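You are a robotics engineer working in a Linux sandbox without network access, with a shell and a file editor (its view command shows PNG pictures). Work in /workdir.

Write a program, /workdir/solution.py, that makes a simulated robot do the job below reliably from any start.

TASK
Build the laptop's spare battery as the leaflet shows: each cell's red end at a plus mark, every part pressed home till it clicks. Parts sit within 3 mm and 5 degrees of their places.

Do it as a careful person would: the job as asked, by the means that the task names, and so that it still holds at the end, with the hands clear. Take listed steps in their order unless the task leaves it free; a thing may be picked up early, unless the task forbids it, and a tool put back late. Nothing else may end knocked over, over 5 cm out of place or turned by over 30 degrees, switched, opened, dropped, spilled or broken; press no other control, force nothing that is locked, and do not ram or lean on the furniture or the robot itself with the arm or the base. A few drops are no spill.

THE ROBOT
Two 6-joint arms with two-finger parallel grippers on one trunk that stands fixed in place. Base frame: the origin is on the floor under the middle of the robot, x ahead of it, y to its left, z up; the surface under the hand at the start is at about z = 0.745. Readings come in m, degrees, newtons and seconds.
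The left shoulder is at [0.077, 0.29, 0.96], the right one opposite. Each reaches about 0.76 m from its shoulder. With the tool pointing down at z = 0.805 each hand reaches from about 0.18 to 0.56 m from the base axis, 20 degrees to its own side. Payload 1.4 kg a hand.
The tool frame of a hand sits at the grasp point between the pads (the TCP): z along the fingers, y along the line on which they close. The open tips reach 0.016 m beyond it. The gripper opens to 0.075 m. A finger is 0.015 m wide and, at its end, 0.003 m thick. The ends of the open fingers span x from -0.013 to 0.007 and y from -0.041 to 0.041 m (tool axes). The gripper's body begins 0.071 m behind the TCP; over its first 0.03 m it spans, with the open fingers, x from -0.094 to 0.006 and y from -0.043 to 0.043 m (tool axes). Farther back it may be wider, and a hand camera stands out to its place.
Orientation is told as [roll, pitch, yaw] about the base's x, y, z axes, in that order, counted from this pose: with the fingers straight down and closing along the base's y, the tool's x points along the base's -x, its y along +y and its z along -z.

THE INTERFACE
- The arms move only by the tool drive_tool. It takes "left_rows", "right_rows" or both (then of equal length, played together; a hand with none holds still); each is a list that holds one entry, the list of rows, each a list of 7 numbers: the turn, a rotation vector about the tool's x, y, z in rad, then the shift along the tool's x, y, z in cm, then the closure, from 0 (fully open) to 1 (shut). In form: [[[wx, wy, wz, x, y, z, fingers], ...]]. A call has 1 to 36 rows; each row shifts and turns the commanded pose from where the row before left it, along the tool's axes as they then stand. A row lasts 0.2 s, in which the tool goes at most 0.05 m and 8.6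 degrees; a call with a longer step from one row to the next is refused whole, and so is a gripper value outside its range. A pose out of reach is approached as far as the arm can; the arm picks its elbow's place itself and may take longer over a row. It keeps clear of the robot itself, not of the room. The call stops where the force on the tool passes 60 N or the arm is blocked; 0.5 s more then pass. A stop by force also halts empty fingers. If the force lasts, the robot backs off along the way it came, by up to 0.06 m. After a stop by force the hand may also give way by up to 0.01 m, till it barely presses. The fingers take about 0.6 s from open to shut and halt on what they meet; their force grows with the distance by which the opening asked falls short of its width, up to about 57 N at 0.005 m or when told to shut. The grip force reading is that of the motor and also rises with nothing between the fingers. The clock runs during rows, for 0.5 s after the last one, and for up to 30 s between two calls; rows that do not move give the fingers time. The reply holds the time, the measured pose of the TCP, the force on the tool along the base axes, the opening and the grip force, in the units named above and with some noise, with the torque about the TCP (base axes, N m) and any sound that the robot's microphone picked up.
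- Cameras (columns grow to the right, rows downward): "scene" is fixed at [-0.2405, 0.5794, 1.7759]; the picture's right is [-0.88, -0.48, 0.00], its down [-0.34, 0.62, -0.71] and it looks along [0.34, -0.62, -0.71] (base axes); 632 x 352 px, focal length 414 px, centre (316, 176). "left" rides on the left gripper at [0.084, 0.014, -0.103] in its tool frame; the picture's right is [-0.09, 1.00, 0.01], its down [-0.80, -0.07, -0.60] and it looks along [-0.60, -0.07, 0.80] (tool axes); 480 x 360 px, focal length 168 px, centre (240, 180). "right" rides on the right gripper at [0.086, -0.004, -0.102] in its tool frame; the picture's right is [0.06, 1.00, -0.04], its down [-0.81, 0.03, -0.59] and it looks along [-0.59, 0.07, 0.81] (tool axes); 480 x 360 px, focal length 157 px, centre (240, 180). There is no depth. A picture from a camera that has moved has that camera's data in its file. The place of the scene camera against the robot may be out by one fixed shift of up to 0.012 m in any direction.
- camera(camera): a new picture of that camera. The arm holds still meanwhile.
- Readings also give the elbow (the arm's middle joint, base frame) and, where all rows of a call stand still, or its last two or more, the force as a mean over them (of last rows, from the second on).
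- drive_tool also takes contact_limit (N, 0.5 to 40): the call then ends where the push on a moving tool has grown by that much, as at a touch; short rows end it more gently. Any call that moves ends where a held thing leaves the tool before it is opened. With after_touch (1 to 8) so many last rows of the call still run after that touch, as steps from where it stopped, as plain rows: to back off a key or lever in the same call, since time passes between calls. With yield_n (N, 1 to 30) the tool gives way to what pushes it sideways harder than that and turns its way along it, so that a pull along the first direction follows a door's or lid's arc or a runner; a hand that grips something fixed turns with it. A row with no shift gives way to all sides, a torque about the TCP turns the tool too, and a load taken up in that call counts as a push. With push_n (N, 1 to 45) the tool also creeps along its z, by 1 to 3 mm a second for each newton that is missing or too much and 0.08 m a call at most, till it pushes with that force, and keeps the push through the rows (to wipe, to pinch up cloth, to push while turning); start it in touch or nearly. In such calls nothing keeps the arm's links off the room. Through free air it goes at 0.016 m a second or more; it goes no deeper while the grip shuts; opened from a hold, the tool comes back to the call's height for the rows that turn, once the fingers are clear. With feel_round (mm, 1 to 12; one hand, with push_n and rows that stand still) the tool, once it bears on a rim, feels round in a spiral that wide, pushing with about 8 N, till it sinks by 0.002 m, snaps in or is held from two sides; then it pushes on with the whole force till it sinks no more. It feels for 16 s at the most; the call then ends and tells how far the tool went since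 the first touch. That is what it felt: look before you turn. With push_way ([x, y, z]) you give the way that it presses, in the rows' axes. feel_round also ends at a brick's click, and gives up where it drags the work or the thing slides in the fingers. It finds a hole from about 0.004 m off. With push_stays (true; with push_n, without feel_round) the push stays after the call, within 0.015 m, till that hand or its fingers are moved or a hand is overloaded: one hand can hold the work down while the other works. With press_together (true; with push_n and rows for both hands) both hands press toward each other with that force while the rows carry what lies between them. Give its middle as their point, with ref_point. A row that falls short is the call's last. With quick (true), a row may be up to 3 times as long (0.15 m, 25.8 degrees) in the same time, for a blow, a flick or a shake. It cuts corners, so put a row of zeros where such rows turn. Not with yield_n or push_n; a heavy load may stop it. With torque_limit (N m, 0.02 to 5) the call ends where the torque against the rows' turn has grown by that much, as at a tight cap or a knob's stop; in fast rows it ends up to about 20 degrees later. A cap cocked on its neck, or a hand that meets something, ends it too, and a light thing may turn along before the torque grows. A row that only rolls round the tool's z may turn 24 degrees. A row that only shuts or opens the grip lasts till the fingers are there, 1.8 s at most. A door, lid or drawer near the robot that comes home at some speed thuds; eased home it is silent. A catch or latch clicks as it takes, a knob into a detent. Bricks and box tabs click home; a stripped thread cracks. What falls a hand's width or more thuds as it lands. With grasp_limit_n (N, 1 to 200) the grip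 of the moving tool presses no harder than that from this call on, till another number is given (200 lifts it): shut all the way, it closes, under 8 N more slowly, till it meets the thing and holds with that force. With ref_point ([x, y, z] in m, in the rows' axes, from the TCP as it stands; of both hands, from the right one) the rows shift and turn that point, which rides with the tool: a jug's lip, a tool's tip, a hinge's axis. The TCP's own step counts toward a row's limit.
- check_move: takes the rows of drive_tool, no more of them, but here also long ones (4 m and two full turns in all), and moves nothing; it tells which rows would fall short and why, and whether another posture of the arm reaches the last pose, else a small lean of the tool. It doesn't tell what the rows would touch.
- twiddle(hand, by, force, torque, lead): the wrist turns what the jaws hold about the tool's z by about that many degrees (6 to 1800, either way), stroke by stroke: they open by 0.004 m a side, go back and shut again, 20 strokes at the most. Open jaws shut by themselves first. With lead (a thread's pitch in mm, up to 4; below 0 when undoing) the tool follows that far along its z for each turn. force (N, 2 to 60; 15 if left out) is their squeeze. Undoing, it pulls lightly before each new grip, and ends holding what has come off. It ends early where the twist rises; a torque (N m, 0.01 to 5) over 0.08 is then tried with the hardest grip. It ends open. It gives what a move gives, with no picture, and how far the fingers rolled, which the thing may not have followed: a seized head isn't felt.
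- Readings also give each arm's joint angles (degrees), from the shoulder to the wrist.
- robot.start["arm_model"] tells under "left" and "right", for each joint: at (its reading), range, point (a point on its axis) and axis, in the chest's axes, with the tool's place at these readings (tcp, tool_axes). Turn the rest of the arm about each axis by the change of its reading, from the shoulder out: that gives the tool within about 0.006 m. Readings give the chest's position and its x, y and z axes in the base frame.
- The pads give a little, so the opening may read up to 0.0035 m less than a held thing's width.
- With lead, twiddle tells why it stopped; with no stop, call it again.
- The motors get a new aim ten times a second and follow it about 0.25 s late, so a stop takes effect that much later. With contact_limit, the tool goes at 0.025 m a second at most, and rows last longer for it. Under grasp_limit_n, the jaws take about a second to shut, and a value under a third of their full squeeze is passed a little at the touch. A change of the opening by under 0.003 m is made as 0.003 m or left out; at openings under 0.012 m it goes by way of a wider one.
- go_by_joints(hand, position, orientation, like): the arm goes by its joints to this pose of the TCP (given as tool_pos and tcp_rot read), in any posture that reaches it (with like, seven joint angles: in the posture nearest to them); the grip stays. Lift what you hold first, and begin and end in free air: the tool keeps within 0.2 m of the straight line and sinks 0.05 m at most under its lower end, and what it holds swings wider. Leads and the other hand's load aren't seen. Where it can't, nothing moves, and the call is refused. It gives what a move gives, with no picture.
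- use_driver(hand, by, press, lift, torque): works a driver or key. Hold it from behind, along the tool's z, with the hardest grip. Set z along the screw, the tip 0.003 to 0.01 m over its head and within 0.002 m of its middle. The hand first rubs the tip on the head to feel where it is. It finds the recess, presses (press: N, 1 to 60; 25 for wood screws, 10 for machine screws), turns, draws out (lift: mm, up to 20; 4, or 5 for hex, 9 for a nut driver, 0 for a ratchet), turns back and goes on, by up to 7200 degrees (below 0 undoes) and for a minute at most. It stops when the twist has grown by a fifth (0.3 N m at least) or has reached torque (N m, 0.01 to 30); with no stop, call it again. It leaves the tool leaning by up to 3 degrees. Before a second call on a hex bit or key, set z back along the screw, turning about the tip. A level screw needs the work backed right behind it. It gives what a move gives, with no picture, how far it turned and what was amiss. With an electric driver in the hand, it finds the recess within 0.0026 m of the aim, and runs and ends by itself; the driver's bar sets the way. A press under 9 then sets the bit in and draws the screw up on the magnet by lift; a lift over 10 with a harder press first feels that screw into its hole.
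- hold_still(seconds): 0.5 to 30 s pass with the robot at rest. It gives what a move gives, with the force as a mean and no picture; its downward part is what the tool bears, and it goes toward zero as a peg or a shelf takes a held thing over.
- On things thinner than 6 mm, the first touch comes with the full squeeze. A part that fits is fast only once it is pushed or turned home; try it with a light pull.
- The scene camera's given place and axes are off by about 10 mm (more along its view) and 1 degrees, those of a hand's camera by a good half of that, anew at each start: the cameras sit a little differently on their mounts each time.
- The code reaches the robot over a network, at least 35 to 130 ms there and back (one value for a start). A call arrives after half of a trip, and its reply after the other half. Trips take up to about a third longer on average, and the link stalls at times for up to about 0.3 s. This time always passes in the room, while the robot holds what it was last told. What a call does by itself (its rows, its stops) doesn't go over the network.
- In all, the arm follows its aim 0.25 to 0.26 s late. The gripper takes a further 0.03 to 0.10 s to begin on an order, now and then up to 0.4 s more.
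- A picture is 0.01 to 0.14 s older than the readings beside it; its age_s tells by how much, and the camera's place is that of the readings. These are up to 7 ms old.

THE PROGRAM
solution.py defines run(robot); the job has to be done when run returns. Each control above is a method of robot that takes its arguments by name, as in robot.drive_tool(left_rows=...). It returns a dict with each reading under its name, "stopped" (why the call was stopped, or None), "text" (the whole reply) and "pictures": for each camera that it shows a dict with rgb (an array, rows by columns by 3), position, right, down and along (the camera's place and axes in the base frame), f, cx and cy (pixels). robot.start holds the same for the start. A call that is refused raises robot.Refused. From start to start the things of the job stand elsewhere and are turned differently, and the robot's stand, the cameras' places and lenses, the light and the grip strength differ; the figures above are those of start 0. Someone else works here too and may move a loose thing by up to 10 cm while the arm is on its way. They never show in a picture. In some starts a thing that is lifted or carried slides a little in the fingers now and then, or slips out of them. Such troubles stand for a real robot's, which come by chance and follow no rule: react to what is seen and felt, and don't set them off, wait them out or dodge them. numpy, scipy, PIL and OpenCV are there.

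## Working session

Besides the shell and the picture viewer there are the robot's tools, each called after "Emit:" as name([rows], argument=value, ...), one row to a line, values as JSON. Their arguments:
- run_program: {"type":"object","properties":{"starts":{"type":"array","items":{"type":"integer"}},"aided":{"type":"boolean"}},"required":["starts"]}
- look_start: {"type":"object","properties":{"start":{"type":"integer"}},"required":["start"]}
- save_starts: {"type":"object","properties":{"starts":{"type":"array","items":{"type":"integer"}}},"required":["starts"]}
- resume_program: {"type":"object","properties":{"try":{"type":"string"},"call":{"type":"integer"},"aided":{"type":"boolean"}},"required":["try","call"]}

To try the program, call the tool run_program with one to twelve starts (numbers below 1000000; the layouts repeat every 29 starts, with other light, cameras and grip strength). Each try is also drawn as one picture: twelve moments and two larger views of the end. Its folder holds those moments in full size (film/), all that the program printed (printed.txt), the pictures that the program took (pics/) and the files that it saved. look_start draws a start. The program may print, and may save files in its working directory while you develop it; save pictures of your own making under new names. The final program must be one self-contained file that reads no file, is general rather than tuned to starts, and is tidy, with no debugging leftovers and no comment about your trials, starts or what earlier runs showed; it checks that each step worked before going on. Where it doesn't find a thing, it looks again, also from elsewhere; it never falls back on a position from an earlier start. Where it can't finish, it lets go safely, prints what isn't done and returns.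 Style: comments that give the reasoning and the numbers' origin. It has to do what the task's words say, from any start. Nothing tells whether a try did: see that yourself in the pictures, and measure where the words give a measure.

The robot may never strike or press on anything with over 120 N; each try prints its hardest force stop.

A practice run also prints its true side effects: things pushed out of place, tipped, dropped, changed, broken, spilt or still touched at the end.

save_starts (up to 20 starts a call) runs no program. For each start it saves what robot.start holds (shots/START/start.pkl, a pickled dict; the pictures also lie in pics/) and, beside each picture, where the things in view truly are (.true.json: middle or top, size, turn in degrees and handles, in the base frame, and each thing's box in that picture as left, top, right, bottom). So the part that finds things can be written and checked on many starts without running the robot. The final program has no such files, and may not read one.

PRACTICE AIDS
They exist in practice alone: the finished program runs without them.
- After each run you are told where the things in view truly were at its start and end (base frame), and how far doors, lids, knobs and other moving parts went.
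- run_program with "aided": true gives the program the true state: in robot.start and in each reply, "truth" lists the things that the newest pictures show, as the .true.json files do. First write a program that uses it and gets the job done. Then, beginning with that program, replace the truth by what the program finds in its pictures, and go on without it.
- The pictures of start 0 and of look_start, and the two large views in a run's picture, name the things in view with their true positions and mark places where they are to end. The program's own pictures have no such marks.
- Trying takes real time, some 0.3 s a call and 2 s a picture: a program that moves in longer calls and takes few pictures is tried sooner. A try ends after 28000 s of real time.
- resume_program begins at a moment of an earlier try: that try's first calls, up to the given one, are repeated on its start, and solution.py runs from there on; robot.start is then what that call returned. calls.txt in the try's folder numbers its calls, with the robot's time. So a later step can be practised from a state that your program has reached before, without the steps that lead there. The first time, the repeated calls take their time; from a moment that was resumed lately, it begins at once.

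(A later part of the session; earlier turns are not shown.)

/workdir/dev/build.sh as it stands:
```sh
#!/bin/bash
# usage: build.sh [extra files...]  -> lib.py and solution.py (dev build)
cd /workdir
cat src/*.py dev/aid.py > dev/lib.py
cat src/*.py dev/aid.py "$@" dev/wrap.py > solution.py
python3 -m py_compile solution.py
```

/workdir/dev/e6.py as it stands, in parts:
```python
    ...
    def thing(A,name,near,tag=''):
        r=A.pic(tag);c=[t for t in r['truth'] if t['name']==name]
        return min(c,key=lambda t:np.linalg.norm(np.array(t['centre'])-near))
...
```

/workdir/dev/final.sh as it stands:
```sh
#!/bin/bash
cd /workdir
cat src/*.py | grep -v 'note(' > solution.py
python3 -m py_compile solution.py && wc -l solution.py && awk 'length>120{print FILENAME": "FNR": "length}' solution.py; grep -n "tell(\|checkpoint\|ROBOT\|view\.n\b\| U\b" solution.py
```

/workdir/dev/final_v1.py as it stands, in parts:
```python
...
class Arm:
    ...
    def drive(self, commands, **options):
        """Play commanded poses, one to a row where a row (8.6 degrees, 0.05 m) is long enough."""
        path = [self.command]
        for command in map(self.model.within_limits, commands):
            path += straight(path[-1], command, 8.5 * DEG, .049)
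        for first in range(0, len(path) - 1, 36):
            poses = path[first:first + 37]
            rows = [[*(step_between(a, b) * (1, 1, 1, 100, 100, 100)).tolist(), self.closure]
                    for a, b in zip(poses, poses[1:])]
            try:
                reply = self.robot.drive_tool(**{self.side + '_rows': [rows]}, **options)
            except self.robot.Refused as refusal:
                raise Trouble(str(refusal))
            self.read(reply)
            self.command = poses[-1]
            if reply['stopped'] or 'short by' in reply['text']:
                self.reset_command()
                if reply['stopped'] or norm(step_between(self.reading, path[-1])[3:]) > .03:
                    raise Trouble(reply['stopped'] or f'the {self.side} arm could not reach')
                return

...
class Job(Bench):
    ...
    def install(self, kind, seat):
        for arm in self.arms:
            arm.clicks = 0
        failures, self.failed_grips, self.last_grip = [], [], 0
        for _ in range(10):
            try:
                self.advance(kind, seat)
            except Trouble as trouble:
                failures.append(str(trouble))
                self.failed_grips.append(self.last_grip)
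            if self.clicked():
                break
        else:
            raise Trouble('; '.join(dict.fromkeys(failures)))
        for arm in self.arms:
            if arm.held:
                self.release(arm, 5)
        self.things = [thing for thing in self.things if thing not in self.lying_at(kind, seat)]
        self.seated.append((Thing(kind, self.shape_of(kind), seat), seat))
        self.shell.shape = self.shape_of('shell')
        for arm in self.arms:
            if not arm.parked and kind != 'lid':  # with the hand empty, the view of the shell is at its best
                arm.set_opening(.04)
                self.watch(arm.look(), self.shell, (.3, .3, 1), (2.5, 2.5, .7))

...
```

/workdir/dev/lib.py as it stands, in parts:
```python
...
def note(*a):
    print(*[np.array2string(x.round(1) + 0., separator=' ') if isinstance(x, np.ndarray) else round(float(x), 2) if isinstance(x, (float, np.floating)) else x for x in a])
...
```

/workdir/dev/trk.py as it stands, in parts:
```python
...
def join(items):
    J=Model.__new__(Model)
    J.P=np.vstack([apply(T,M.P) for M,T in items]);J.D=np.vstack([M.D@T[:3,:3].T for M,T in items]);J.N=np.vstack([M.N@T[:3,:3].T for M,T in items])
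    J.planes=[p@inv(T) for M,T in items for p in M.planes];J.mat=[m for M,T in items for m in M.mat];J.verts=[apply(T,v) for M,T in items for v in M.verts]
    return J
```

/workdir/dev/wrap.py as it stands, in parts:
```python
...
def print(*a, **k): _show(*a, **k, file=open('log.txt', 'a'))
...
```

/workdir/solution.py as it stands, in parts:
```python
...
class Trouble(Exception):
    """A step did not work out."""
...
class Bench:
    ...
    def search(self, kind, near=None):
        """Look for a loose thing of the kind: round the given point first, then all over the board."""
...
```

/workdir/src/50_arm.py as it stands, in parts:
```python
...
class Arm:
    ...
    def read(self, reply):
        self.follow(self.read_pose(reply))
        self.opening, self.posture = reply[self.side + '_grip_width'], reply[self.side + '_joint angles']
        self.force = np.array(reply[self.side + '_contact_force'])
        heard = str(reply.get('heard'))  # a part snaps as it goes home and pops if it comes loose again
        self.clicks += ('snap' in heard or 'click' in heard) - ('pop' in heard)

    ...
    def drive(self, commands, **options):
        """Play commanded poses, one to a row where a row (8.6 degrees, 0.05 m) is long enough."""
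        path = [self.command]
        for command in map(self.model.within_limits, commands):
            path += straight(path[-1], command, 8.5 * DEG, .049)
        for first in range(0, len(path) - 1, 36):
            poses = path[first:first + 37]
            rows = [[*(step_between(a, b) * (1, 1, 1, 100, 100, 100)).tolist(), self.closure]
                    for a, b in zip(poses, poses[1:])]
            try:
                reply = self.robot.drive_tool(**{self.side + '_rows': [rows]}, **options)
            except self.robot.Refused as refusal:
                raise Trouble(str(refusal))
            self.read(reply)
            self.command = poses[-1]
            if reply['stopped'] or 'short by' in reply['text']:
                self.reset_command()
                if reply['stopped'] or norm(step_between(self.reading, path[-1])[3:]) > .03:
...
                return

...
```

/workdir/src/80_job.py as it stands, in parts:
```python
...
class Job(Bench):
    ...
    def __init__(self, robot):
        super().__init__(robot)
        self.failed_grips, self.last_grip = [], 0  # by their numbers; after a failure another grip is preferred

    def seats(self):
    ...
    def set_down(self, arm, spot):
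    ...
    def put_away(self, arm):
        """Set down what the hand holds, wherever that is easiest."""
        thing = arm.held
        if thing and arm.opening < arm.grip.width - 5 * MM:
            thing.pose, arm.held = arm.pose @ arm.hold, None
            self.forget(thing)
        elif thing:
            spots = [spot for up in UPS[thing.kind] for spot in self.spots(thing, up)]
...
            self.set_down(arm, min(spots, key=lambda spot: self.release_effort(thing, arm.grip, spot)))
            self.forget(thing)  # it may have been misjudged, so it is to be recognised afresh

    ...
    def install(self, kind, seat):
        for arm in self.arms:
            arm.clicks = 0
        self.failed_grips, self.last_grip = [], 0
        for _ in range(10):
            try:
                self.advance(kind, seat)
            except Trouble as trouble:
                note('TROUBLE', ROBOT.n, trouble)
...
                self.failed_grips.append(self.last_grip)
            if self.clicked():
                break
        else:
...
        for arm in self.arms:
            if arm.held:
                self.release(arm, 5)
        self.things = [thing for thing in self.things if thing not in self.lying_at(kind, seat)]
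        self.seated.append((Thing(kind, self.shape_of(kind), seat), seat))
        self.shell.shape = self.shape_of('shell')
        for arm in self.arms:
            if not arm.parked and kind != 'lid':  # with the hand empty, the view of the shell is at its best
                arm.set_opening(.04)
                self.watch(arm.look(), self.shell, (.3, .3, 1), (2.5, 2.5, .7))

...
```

View /workdir/v/a.png

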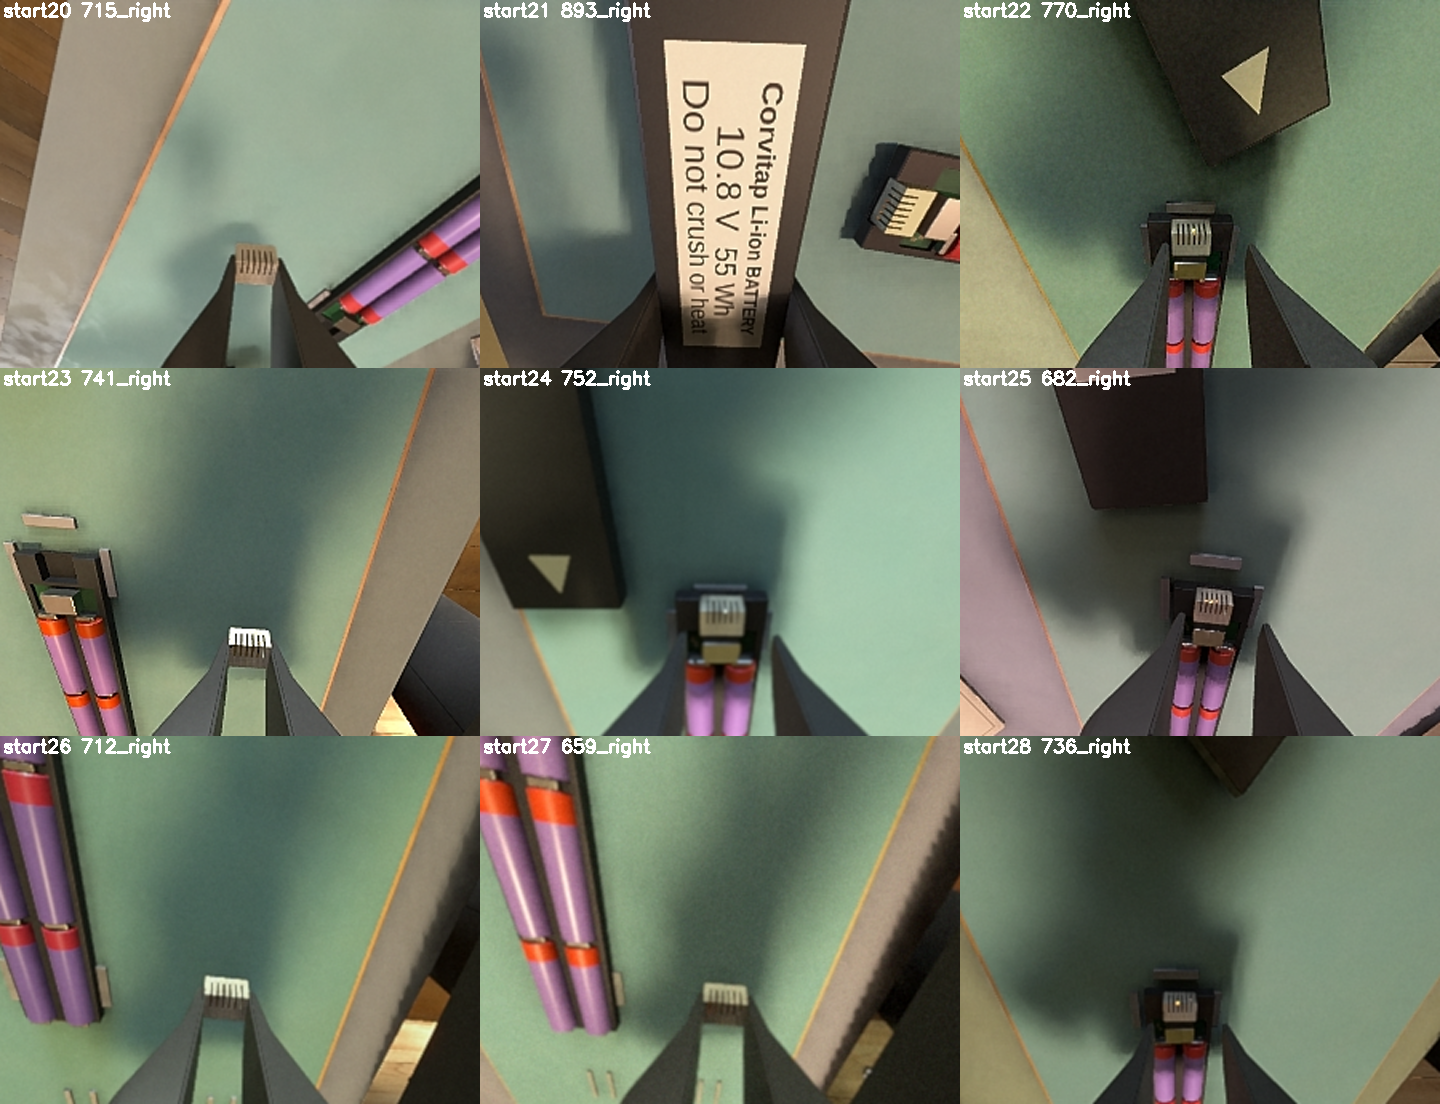

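View /workdir/v/b.png

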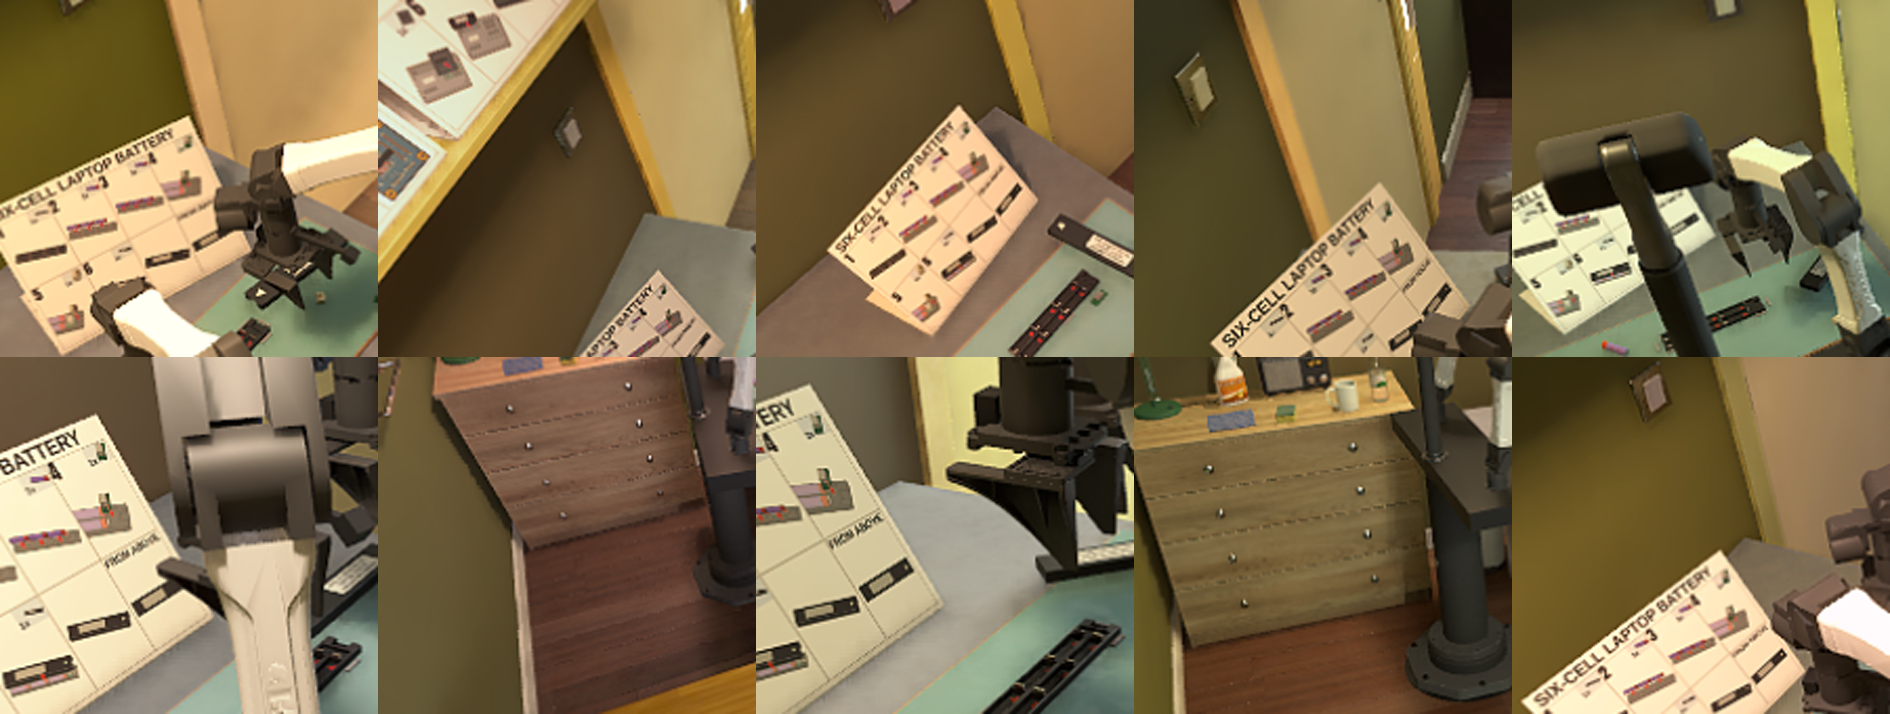

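```bash
cd /workdir; cp solution.py dev/final_v1.py; cat > /tmp/e.py <<'EOF'
from dev.ed import *
sub('src/80_job.py', '''                failures.append(str(trouble))
                self.failed_grips.append(self.last_grip)
                if len(failures) > 3: raise  # note(
''', '''                print(f'Setback with the {kind}: {trouble}.')
                self.failed_grips.append(self.last_grip)
''', '''        failures, self.failed_grips, self.last_grip = [], [], 0
''', '''        self.failed_grips, self.last_grip = [], 0
''', '''            raise Trouble('; '.join(dict.fromkeys(failures)))
''', '''            raise Trouble(f'ten moves did not bring the {kind} home')
''', '''            self.set_down(arm, min(spots, key''', '''            if not spots:
                raise Trouble(f'there is no free place for the {thing.kind}')
            self.set_down(arm, min(spots, key''')
sub('src/50_arm.py', '''raise Trouble(reply['stopped'] or f'the {self.side} arm could not reach')''', '''raise Trouble((reply['stopped'] or f'the {self.side} arm could not reach').split(';')[0])''')
EOF
python3 -c "exec(open('/tmp/e.py').read())"; dev/build.sh; dev/final.sh
python3 - <<'EOF'
import ast,re,collections
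s=open('/workdir/solution.py').read();t=ast.parse(s)
words=collections.Counter(n.id if isinstance(n,ast.Name) else n.attr for n in ast.walk(t) if isinstance(n,(ast.Name,ast.Attribute)) and isinstance(n.ctx,ast.Load))
print('unused defs',[n.name for n in ast.walk(t) if isinstance(n,(ast.FunctionDef,ast.ClassDef)) and not words[n.name] and not n.name.startswith('__')])
print('unused names',{(n.id if isinstance(n,ast.Name) else n.attr) for n in ast.walk(t) if isinstance(n,(ast.Name,ast.Attribute)) and isinstance(n.ctx,ast.Store) and not words[n.id if isinstance(n,ast.Name) else n.attr]})
for f in ast.walk(t):
    if isinstance(f,ast.FunctionDef):
        st={n.id for n in ast.walk(f) if isinstance(n,ast.Name) and isinstance(n.ctx,ast.Store)}|{a.arg for a in f.args.args}
        ld={n.id for n in ast.walk(f) if isinstance(n,ast.Name) and isinstance(n.ctx,ast.Load)}
        if st-ld-{'_','self'}: print(f.name,st-ld-{'_','self'})
print([l.strip()[:110] for l in s.split('\n') if re.search(r'truth|open\(|pickle|\btrial|\bstarts\b|debug|TODO',l)])
EOF
```

```text
1736 solution.py
unused defs ['run']
unused names {'_'}
[]
```

Emit:
run_program(starts=[106,116,117,118,119,120,121,122,123,124,125,126])

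```text
start 106: the program ran to its end; ended at 937 s after 690 calls; force stops 0; side effects: none; picture: runs/050_start106/film.png
truly, at the start (base frame, m): battery cell middle [0.245, 0.306, 0.76], turned 64.0 degrees; battery cell middle [0.352, 0.299, 0.76], turned -92.0 degrees; battery cell middle [0.457, 0.252, 0.76], turned 15.0 degrees; battery cell middle [0.254, 0.182, 0.76], turned 105.0 degrees; battery cell middle [0.349, 0.209, 0.76], turned -92.0 degrees; battery cell middle [0.478, 0.176, 0.76], turned 2.0 degrees; guard board middle [0.36, -0.303, 0.759], turned 129.0 degrees; battery lid middle [0.419, -0.277, 0.761], turned -81.0 degrees; battery shell middle [0.392, -0.017, 0.76], turned -92.0 degrees; teal battery work board middle [0.355, -0.015, 0.748], turned -92.0 degrees; battery leaflet middle [0.711, -0.11, 0.874], turned -77.0 degrees
truly, at the end (base frame, m): battery cell middle [0.381, 0.003, 0.763], turned -92.0 degrees; battery cell middle [0.383, 0.071, 0.764], turned -92.0 degrees; battery cell middle [0.406, 0.002, 0.763], turned -92.0 degrees; battery cell middle [0.379, -0.065, 0.764], turned -91.0 degrees; battery cell middle [0.408, 0.07, 0.763], turned -92.0 degrees; battery cell middle [0.403, -0.066, 0.763], turned -91.0 degrees; battery connector middle [0.389, -0.129, 0.764], turned -92.0 degrees; battery lid middle [0.393, -0.016, 0.767], turned -92.0 degrees; water bottle middle [-0.059, 0.638, 0.952], turned -22.0 degrees
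The battery is built: every part has clicked home.

start 116: the program ran to its end; ended at 959 s after 681 calls; force stops 0; side effects: none; picture: runs/050_start116/film.png
truly, at the start (base frame, m): battery cell middle [0.326, 0.294, 0.765], turned 86.0 degrees; battery cell middle [0.411, 0.298, 0.765], turned 105.0 degrees; battery cell middle [0.522, 0.273, 0.765], turned -19.0 degrees; battery cell middle [0.319, 0.205, 0.765], turned 86.0 degrees; battery cell middle [0.403, 0.188, 0.765], turned -115.0 degrees; battery cell middle [0.489, 0.172, 0.765], turned 0.0 degrees; guard board middle [0.375, -0.304, 0.764], turned 49.0 degrees; battery connector middle [0.265, -0.253, 0.763], turned 106.0 degrees; battery lid middle [0.447, -0.357, 0.765], turned -84.0 degrees; battery shell middle [0.414, -0.023, 0.769], turned -94.0 degrees; teal battery work board middle [0.375, -0.024, 0.753], turned -94.0 degrees; battery leaflet middle [0.715, -0.085, 0.878], turned -85.0 degrees
truly, at the end (base frame, m): battery cell middle [0.417, -0.082, 0.772], turned -96.0 degrees; battery cell middle [0.399, -0.009, 0.773], turned -97.0 degrees; battery cell middle [0.425, -0.012, 0.771], turned -96.0 degrees; battery cell middle [0.392, -0.079, 0.774], turned -97.0 degrees; guard board middle [0.399, -0.127, 0.775], turned -96.0 degrees; battery connector middle [0.397, -0.147, 0.774], turned -97.0 degrees; battery lid middle [0.41, -0.03, 0.775], turned -96.0 degrees; water bottle middle [0.0, 0.734, 0.957], turned 36.0 degrees
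The battery is built: every part has clicked home.

start 117: the program ran to its end; ended at 1006 s after 685 calls; force stops 0; side effects: none; picture: runs/050_start117/film.png
truly, at the start (base frame, m): battery cell middle [0.375, 0.365, 0.758], turned 42.0 degrees; battery cell middle [0.419, 0.338, 0.758], turned 85.0 degrees; battery cell middle [0.535, 0.363, 0.758], turned 91.0 degrees; battery cell middle [0.381, 0.187, 0.758], turned -43.0 degrees; battery cell middle [0.452, 0.171, 0.758], turned -53.0 degrees; battery cell middle [0.498, 0.258, 0.758], turned -5.0 degrees; guard board middle [0.306, -0.281, 0.757], turned 109.0 degrees; battery connector middle [0.414, -0.219, 0.756], turned -144.0 degrees; battery lid middle [0.499, -0.262, 0.758], turned 78.0 degrees; teal battery work board middle [0.446, 0.007, 0.746], turned -94.0 degrees; battery shell middle [0.485, 0.005, 0.758], turned -94.0 degrees
truly, at the end (base frame, m): battery cell middle [0.496, 0.025, 0.761], turned -93.0 degrees; battery cell middle [0.468, -0.038, 0.761], turned -94.0 degrees; battery cell middle [0.472, 0.026, 0.761], turned -93.0 degrees; battery cell middle [0.492, -0.04, 0.761], turned -94.0 degrees; battery lid middle [0.483, 0.008, 0.764], turned -93.0 degrees
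The battery is built: every part has clicked home.

start 118: the program ran to its end; ended at 1119 s after 793 calls; force stops 0; side effects: none; picture: runs/050_start118/film.png
truly, at the start (base frame, m): battery cell middle [0.288, 0.258, 0.775], turned -83.0 degrees; battery cell middle [0.387, 0.266, 0.775], turned -81.0 degrees; battery cell middle [0.476, 0.164, 0.775], turned -80.0 degrees; battery cell middle [0.346, 0.109, 0.775], turned 97.0 degrees; battery cell middle [0.376, 0.151, 0.775], turned -85.0 degrees; battery cell middle [0.52, 0.175, 0.775], turned 98.0 degrees; guard board middle [0.267, -0.405, 0.763], turned -160.0 degrees; battery connector middle [0.348, -0.292, 0.773], turned -34.0 degrees; battery lid middle [0.483, -0.359, 0.775], turned 175.0 degrees; teal battery work board middle [0.41, -0.061, 0.762], turned -85.0 degrees; battery shell middle [0.446, -0.057, 0.778], turned -85.0 degrees; water bottle middle [-0.11, 0.572, 0.966], turned 38.0 degrees
truly, at the end (base frame, m): battery cell middle [0.425, 0.025, 0.782], turned -84.0 degrees; battery cell middle [0.45, 0.027, 0.782], turned -85.0 degrees; battery cell middle [0.437, -0.112, 0.782], turned -85.0 degrees; guard board middle [0.453, -0.156, 0.783], turned -85.0 degrees; battery lid middle [0.445, -0.061, 0.785], turned -85.0 degrees; water bottle middle [-0.11, 0.572, 0.966], turned 38.0 degrees
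Setback with the cell: the cell is not where it was.
The battery is built: every part has clicked home.

start 119: the program ran to its end; ended at 1020 s after 771 calls; force stops 1, the hardest at 60 N; side effects: none; picture: runs/050_start119/film.png
truly, at the start (base frame, m): battery cell middle [0.374, 0.355, 0.764], turned 70.0 degrees; battery cell middle [0.477, 0.35, 0.764], turned -93.0 degrees; battery cell middle [0.572, 0.353, 0.764], turned -75.0 degrees; battery cell middle [0.361, 0.225, 0.764], turned 81.0 degrees; battery cell middle [0.473, 0.265, 0.764], turned -93.0 degrees; battery cell middle [0.575, 0.194, 0.764], turned -71.0 degrees; guard board middle [0.335, -0.288, 0.763], turned -21.0 degrees; battery connector middle [0.358, -0.229, 0.762], turned -67.0 degrees; battery lid middle [0.529, -0.218, 0.764], turned -103.0 degrees; teal battery work board middle [0.477, 0.05, 0.752], turned -93.0 degrees; battery shell middle [0.515, 0.046, 0.766], turned -93.0 degrees
truly, at the end (base frame, m): battery connector middle [0.51, -0.068, 0.771], turned -92.0 degrees; battery lid middle [0.516, 0.045, 0.772], turned -93.0 degrees
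The battery is built: every part has clicked home.

start 120: the program ran to its end; ended at 1148 s after 777 calls; force stops 0; side effects: none; picture: runs/050_start120/film.png
truly, at the start (base frame, m): battery cell middle [0.293, 0.33, 0.766], turned 91.0 degrees; battery cell middle [0.349, 0.331, 0.766], turned -89.0 degrees; battery cell middle [0.4, 0.401, 0.766], turned -128.0 degrees; battery cell middle [0.294, 0.242, 0.766], turned 91.0 degrees; battery cell middle [0.351, 0.244, 0.766], turned -89.0 degrees; battery cell middle [0.505, 0.236, 0.766], turned -153.0 degrees; guard board middle [0.257, -0.218, 0.764], turned 61.0 degrees; battery connector middle [0.32, -0.226, 0.764], turned -20.0 degrees; battery lid middle [0.413, -0.291, 0.766], turned -99.0 degrees; teal battery work board middle [0.37, 0.024, 0.754], turned -89.0 degrees; battery shell middle [0.407, 0.025, 0.766], turned -89.0 degrees; battery leaflet middle [0.714, 0.13, 0.879], turned -87.0 degrees
truly, at the end (base frame, m): battery cell middle [0.421, -0.017, 0.769], turned -89.0 degrees; battery cell middle [0.419, 0.048, 0.769], turned -88.0 degrees; battery cell middle [0.396, 0.047, 0.769], turned -89.0 degrees; battery cell middle [0.395, 0.112, 0.769], turned -89.0 degrees; battery cell middle [0.418, 0.113, 0.769], turned -89.0 degrees; battery cell middle [0.397, -0.018, 0.769], turned -89.0 degrees; guard board middle [0.41, -0.06, 0.77], turned -89.0 degrees; battery connector middle [0.41, -0.079, 0.769], turned -89.0 degrees; battery lid middle [0.408, 0.03, 0.772], turned -89.0 degrees
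The battery is built: every part has clicked home.

start 121: the program ran to its end; ended at 1215 s after 822 calls; force stops 1, the hardest at 60 N; side effects: none; picture: runs/050_start121/film.png
truly, at the start (base frame, m): battery cell middle [0.253, 0.303, 0.765], turned -155.0 degrees; battery cell middle [0.348, 0.307, 0.765], turned -160.0 degrees; battery cell middle [0.479, 0.264, 0.765], turned -177.0 degrees; battery cell middle [0.278, 0.145, 0.766], turned 87.0 degrees; battery cell middle [0.366, 0.194, 0.765], turned 73.0 degrees; battery cell middle [0.492, 0.208, 0.765], turned 7.0 degrees; guard board middle [0.252, -0.441, 0.764], turned 130.0 degrees; battery connector middle [0.23, -0.33, 0.764], turned 0.0 degrees; battery lid middle [0.421, -0.411, 0.766], turned 96.0 degrees; battery shell middle [0.375, -0.079, 0.765], turned -93.0 degrees; teal battery work board middle [0.337, -0.077, 0.754], turned -93.0 degrees; battery leaflet middle [0.694, -0.056, 0.879], turned -97.0 degrees
truly, at the end (base frame, m): battery cell middle [0.361, -0.124, 0.768], turned -92.0 degrees; battery cell middle [0.368, 0.005, 0.768], turned -92.0 degrees; battery cell middle [0.365, -0.06, 0.768], turned -93.0 degrees; battery cell middle [0.385, -0.126, 0.768], turned -93.0 degrees; battery cell middle [0.391, 0.004, 0.768], turned -93.0 degrees; battery cell middle [0.388, -0.061, 0.768], turned -93.0 degrees; guard board middle [0.371, -0.168, 0.77], turned -93.0 degrees; battery connector middle [0.37, -0.186, 0.768], turned -93.0 degrees; battery lid middle [0.375, -0.078, 0.771], turned -93.0 degrees
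Setback with the cell: stopped in row 1 (left hand): the held thing left the tool.
Setback with the guard board: stopped in row 8 (right hand): the held thing left the tool.
The battery is built: every part has clicked home.

start 122: the program ran to its end; ended at 1098 s after 750 calls; force stops 0; side effects: none; picture: runs/050_start122/film.png
truly, at the start (base frame, m): battery cell middle [0.25, 0.338, 0.771], turned 51.0 degrees; battery cell middle [0.328, 0.275, 0.771], turned 89.0 degrees; battery cell middle [0.415, 0.346, 0.771], turned 171.0 degrees; battery cell middle [0.267, 0.187, 0.771], turned -91.0 degrees; battery cell middle [0.327, 0.201, 0.771], turned 88.0 degrees; battery cell middle [0.424, 0.151, 0.771], turned -92.0 degrees; guard board middle [0.249, -0.358, 0.769], turned 147.0 degrees; battery connector middle [0.217, -0.32, 0.769], turned 111.0 degrees; battery lid middle [0.385, -0.273, 0.771], turned -41.0 degrees; teal battery work board middle [0.338, -0.037, 0.759], turned -91.0 degrees; battery shell middle [0.377, -0.037, 0.77], turned -91.0 degrees; battery leaflet middle [0.678, -0.056, 0.884], turned -95.0 degrees
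truly, at the end (base frame, m): battery connector middle [0.376, -0.142, 0.774], turned -91.0 degrees; battery lid middle [0.378, -0.034, 0.777], turned -91.0 degrees
Setback with the lid: stopped in row 11 (right hand): the held thing left the tool.
The battery is built: every part has clicked home.

start 123: the program ran to its end; ended at 1121 s after 772 calls; force stops 0; side effects: none; picture: runs/050_start123/film.png
truly, at the start (base frame, m): battery cell middle [0.263, 0.19, 0.768], turned -92.0 degrees; battery cell middle [0.323, 0.188, 0.768], turned 88.0 degrees; battery cell middle [0.429, 0.243, 0.768], turned 43.0 degrees; battery cell middle [0.28, 0.067, 0.768], turned -104.0 degrees; battery cell middle [0.32, 0.103, 0.768], turned 88.0 degrees; battery cell middle [0.465, 0.11, 0.768], turned 45.0 degrees; guard board middle [0.18, -0.415, 0.767], turned 3.0 degrees; battery connector middle [0.228, -0.38, 0.767], turned 125.0 degrees; battery lid middle [0.384, -0.425, 0.769], turned -9.0 degrees; battery shell middle [0.369, -0.113, 0.768], turned -92.0 degrees; teal battery work board middle [0.329, -0.112, 0.756], turned -92.0 degrees; battery leaflet middle [0.668, -0.218, 0.881], turned -83.0 degrees; hinge pack middle [0.525, -0.38, 0.63], turned -47.0 degrees
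truly, at the end (base frame, m): battery cell middle [0.379, -0.161, 0.772], turned -91.0 degrees; battery cell middle [0.359, -0.028, 0.771], turned -91.0 degrees; battery cell middle [0.383, -0.029, 0.772], turned -92.0 degrees; battery cell middle [0.381, -0.095, 0.772], turned -91.0 degrees; battery cell middle [0.357, -0.094, 0.771], turned -92.0 degrees; battery lid middle [0.369, -0.113, 0.775], turned -92.0 degrees; battery shell middle [0.369, -0.113, 0.768], turned -92.0 degrees; teal battery work board middle [0.329, -0.112, 0.756], turned -92.0 degrees; water bottle middle [-0.114, 0.564, 0.96], turned 31.0 degrees; hinge pack middle [0.525, -0.38, 0.63], turned -47.0 degrees
The battery is built: every part has clicked home.

start 124: the program ran to its end; ended at 984 s after 701 calls; force stops 0; side effects: none; picture: runs/050_start124/film.png
truly, at the start (base frame, m): battery cell middle [0.305, 0.292, 0.763], turned 123.0 degrees; battery cell middle [0.421, 0.317, 0.763], turned -91.0 degrees; battery cell middle [0.532, 0.254, 0.763], turned 6.0 degrees; battery cell middle [0.305, 0.172, 0.763], turned 91.0 degrees; battery cell middle [0.386, 0.237, 0.766], turned -17.0 degrees; battery cell middle [0.526, 0.201, 0.763], turned 100.0 degrees; guard board middle [0.319, -0.292, 0.761], turned -141.0 degrees; battery connector middle [0.394, -0.208, 0.761], turned 84.0 degrees; battery lid middle [0.543, -0.317, 0.763], turned -96.0 degrees; teal battery work board middle [0.428, 0.016, 0.751], turned -91.0 degrees; battery shell middle [0.465, 0.015, 0.762], turned -91.0 degrees
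truly, at the end (base frame, m): battery cell middle [0.452, -0.031, 0.765], turned -91.0 degrees; battery cell middle [0.455, 0.1, 0.765], turned -91.0 degrees; battery connector middle [0.462, -0.093, 0.765], turned -92.0 degrees; battery lid middle [0.465, 0.016, 0.768], turned -92.0 degrees
The battery is built: every part has clicked home.

start 125: the program ran to its end; ended at 1496 s after 935 calls; force stops 0; side effects: none; picture: runs/050_start125/film.png
truly, at the start (base frame, m): battery cell middle [0.327, 0.248, 0.764], turned 86.0 degrees; battery cell middle [0.384, 0.244, 0.764], turned -94.0 degrees; battery cell middle [0.488, 0.244, 0.764], turned 141.0 degrees; battery cell middle [0.345, 0.17, 0.764], turned -87.0 degrees; battery cell middle [0.378, 0.157, 0.764], turned -94.0 degrees; battery cell middle [0.497, 0.088, 0.764], turned -8.0 degrees; guard board middle [0.446, -0.289, 0.762], turned -22.0 degrees; battery connector middle [0.211, -0.358, 0.762], turned 166.0 degrees; battery lid middle [0.459, -0.409, 0.764], turned -24.0 degrees; teal battery work board middle [0.379, -0.064, 0.751], turned -94.0 degrees; battery shell middle [0.416, -0.068, 0.767], turned -94.0 degrees; battery leaflet middle [0.722, -0.11, 0.877], turned -96.0 degrees
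truly, at the end (base frame, m): battery cell middle [0.406, -0.038, 0.769], turned -93.0 degrees; battery cell middle [0.435, 0.03, 0.772], turned -93.0 degrees; battery cell middle [0.403, -0.107, 0.768], turned -92.0 degrees; battery cell middle [0.428, -0.108, 0.77], turned -93.0 degrees; battery cell middle [0.41, 0.031, 0.77], turned -92.0 degrees; battery cell middle [0.431, -0.039, 0.771], turned -93.0 degrees; guard board middle [0.413, -0.153, 0.77], turned -93.0 degrees; battery lid middle [0.417, -0.057, 0.773], turned -93.0 degrees
Setback with the connector: the fingers did not close on the connector.
The battery is built: every part has clicked home.

start 126: the program ran to its end; ended at 1096 s after 799 calls; force stops 0; side effects: none; picture: runs/050_start126/film.png
truly, at the start (base frame, m): battery cell middle [0.398, 0.282, 0.77], turned -95.0 degrees; battery cell middle [0.456, 0.277, 0.77], turned 85.0 degrees; battery cell middle [0.58, 0.275, 0.77], turned 115.0 degrees; battery cell middle [0.305, 0.14, 0.77], turned -76.0 degrees; battery cell middle [0.485, 0.263, 0.77], turned -90.0 degrees; battery cell middle [0.606, 0.158, 0.77], turned 175.0 degrees; guard board middle [0.361, -0.375, 0.769], turned 164.0 degrees; battery connector middle [0.288, -0.285, 0.768], turned -112.0 degrees; battery lid middle [0.498, -0.287, 0.77], turned 162.0 degrees; lid middle [0.087, 0.648, 1.066], turned -40.0 degrees; water bottle middle [0.087, 0.648, 0.962], turned -40.0 degrees; teal battery work board middle [0.444, -0.027, 0.758], turned -95.0 degrees; battery shell middle [0.482, -0.03, 0.77], turned -95.0 degrees
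truly, at the end (base frame, m): battery cell middle [0.502, 0.054, 0.773], turned -95.0 degrees; battery cell middle [0.467, -0.076, 0.773], turned -95.0 degrees; battery lid middle [0.483, -0.029, 0.776], turned -95.0 degrees; water bottle middle [0.087, 0.648, 0.962], turned -40.0 degrees; lid middle [0.087, 0.648, 1.066], turned -40.0 degrees
The battery is built: every part has clicked home.
```

```bash
cd /workdir; cat > dev/chk.py <<'EOF'
import sys,glob,cv2,json,numpy as np,re
ims=[];ends=[]
for d in sorted(glob.glob(f'runs/{sys.argv[1]}_*'),key=lambda d:int(d.split('start')[1])):
    F=sorted(glob.glob(d+'/pics/*.png'),key=lambda f:int(f.split('/')[-1].split('_')[0]))[-30:-2]
    def cells(f):
        b,g,r=cv2.imread(f)[170:250,215:275].astype(int).transpose(2,0,1);return (np.minimum(r,b)-g>12).sum()>300
    f=[f for f in F if cells(f)][-1]
    im=cv2.resize(cv2.imread(f)[90:270,165:325],None,fx=2,fy=2,interpolation=cv2.INTER_CUBIC)
    cv2.putText(im,d.split('_')[1],(3,16),0,.6,(255,255,255),2);ims.append(im)
    e=cv2.resize(cv2.imread(sorted(glob.glob(d+'/film/*.png'))[-1]),(480,300),interpolation=cv2.INTER_AREA)
    cv2.putText(e,d.split('_')[1],(3,16),0,.6,(255,255,255),2);ends.append(e)
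cv2.imwrite('v/a.png',np.vstack([np.hstack(ims[i:i+6]) for i in range(0,12,6)]))
cv2.imwrite('v/b.png',np.vstack([np.hstack(ends[i:i+4]) for i in range(0,12,4)]))
EOF
python3 dev/chk.py 050; cmp solution.py runs/050_start126/solution.py && echo same
```

```text
same
```

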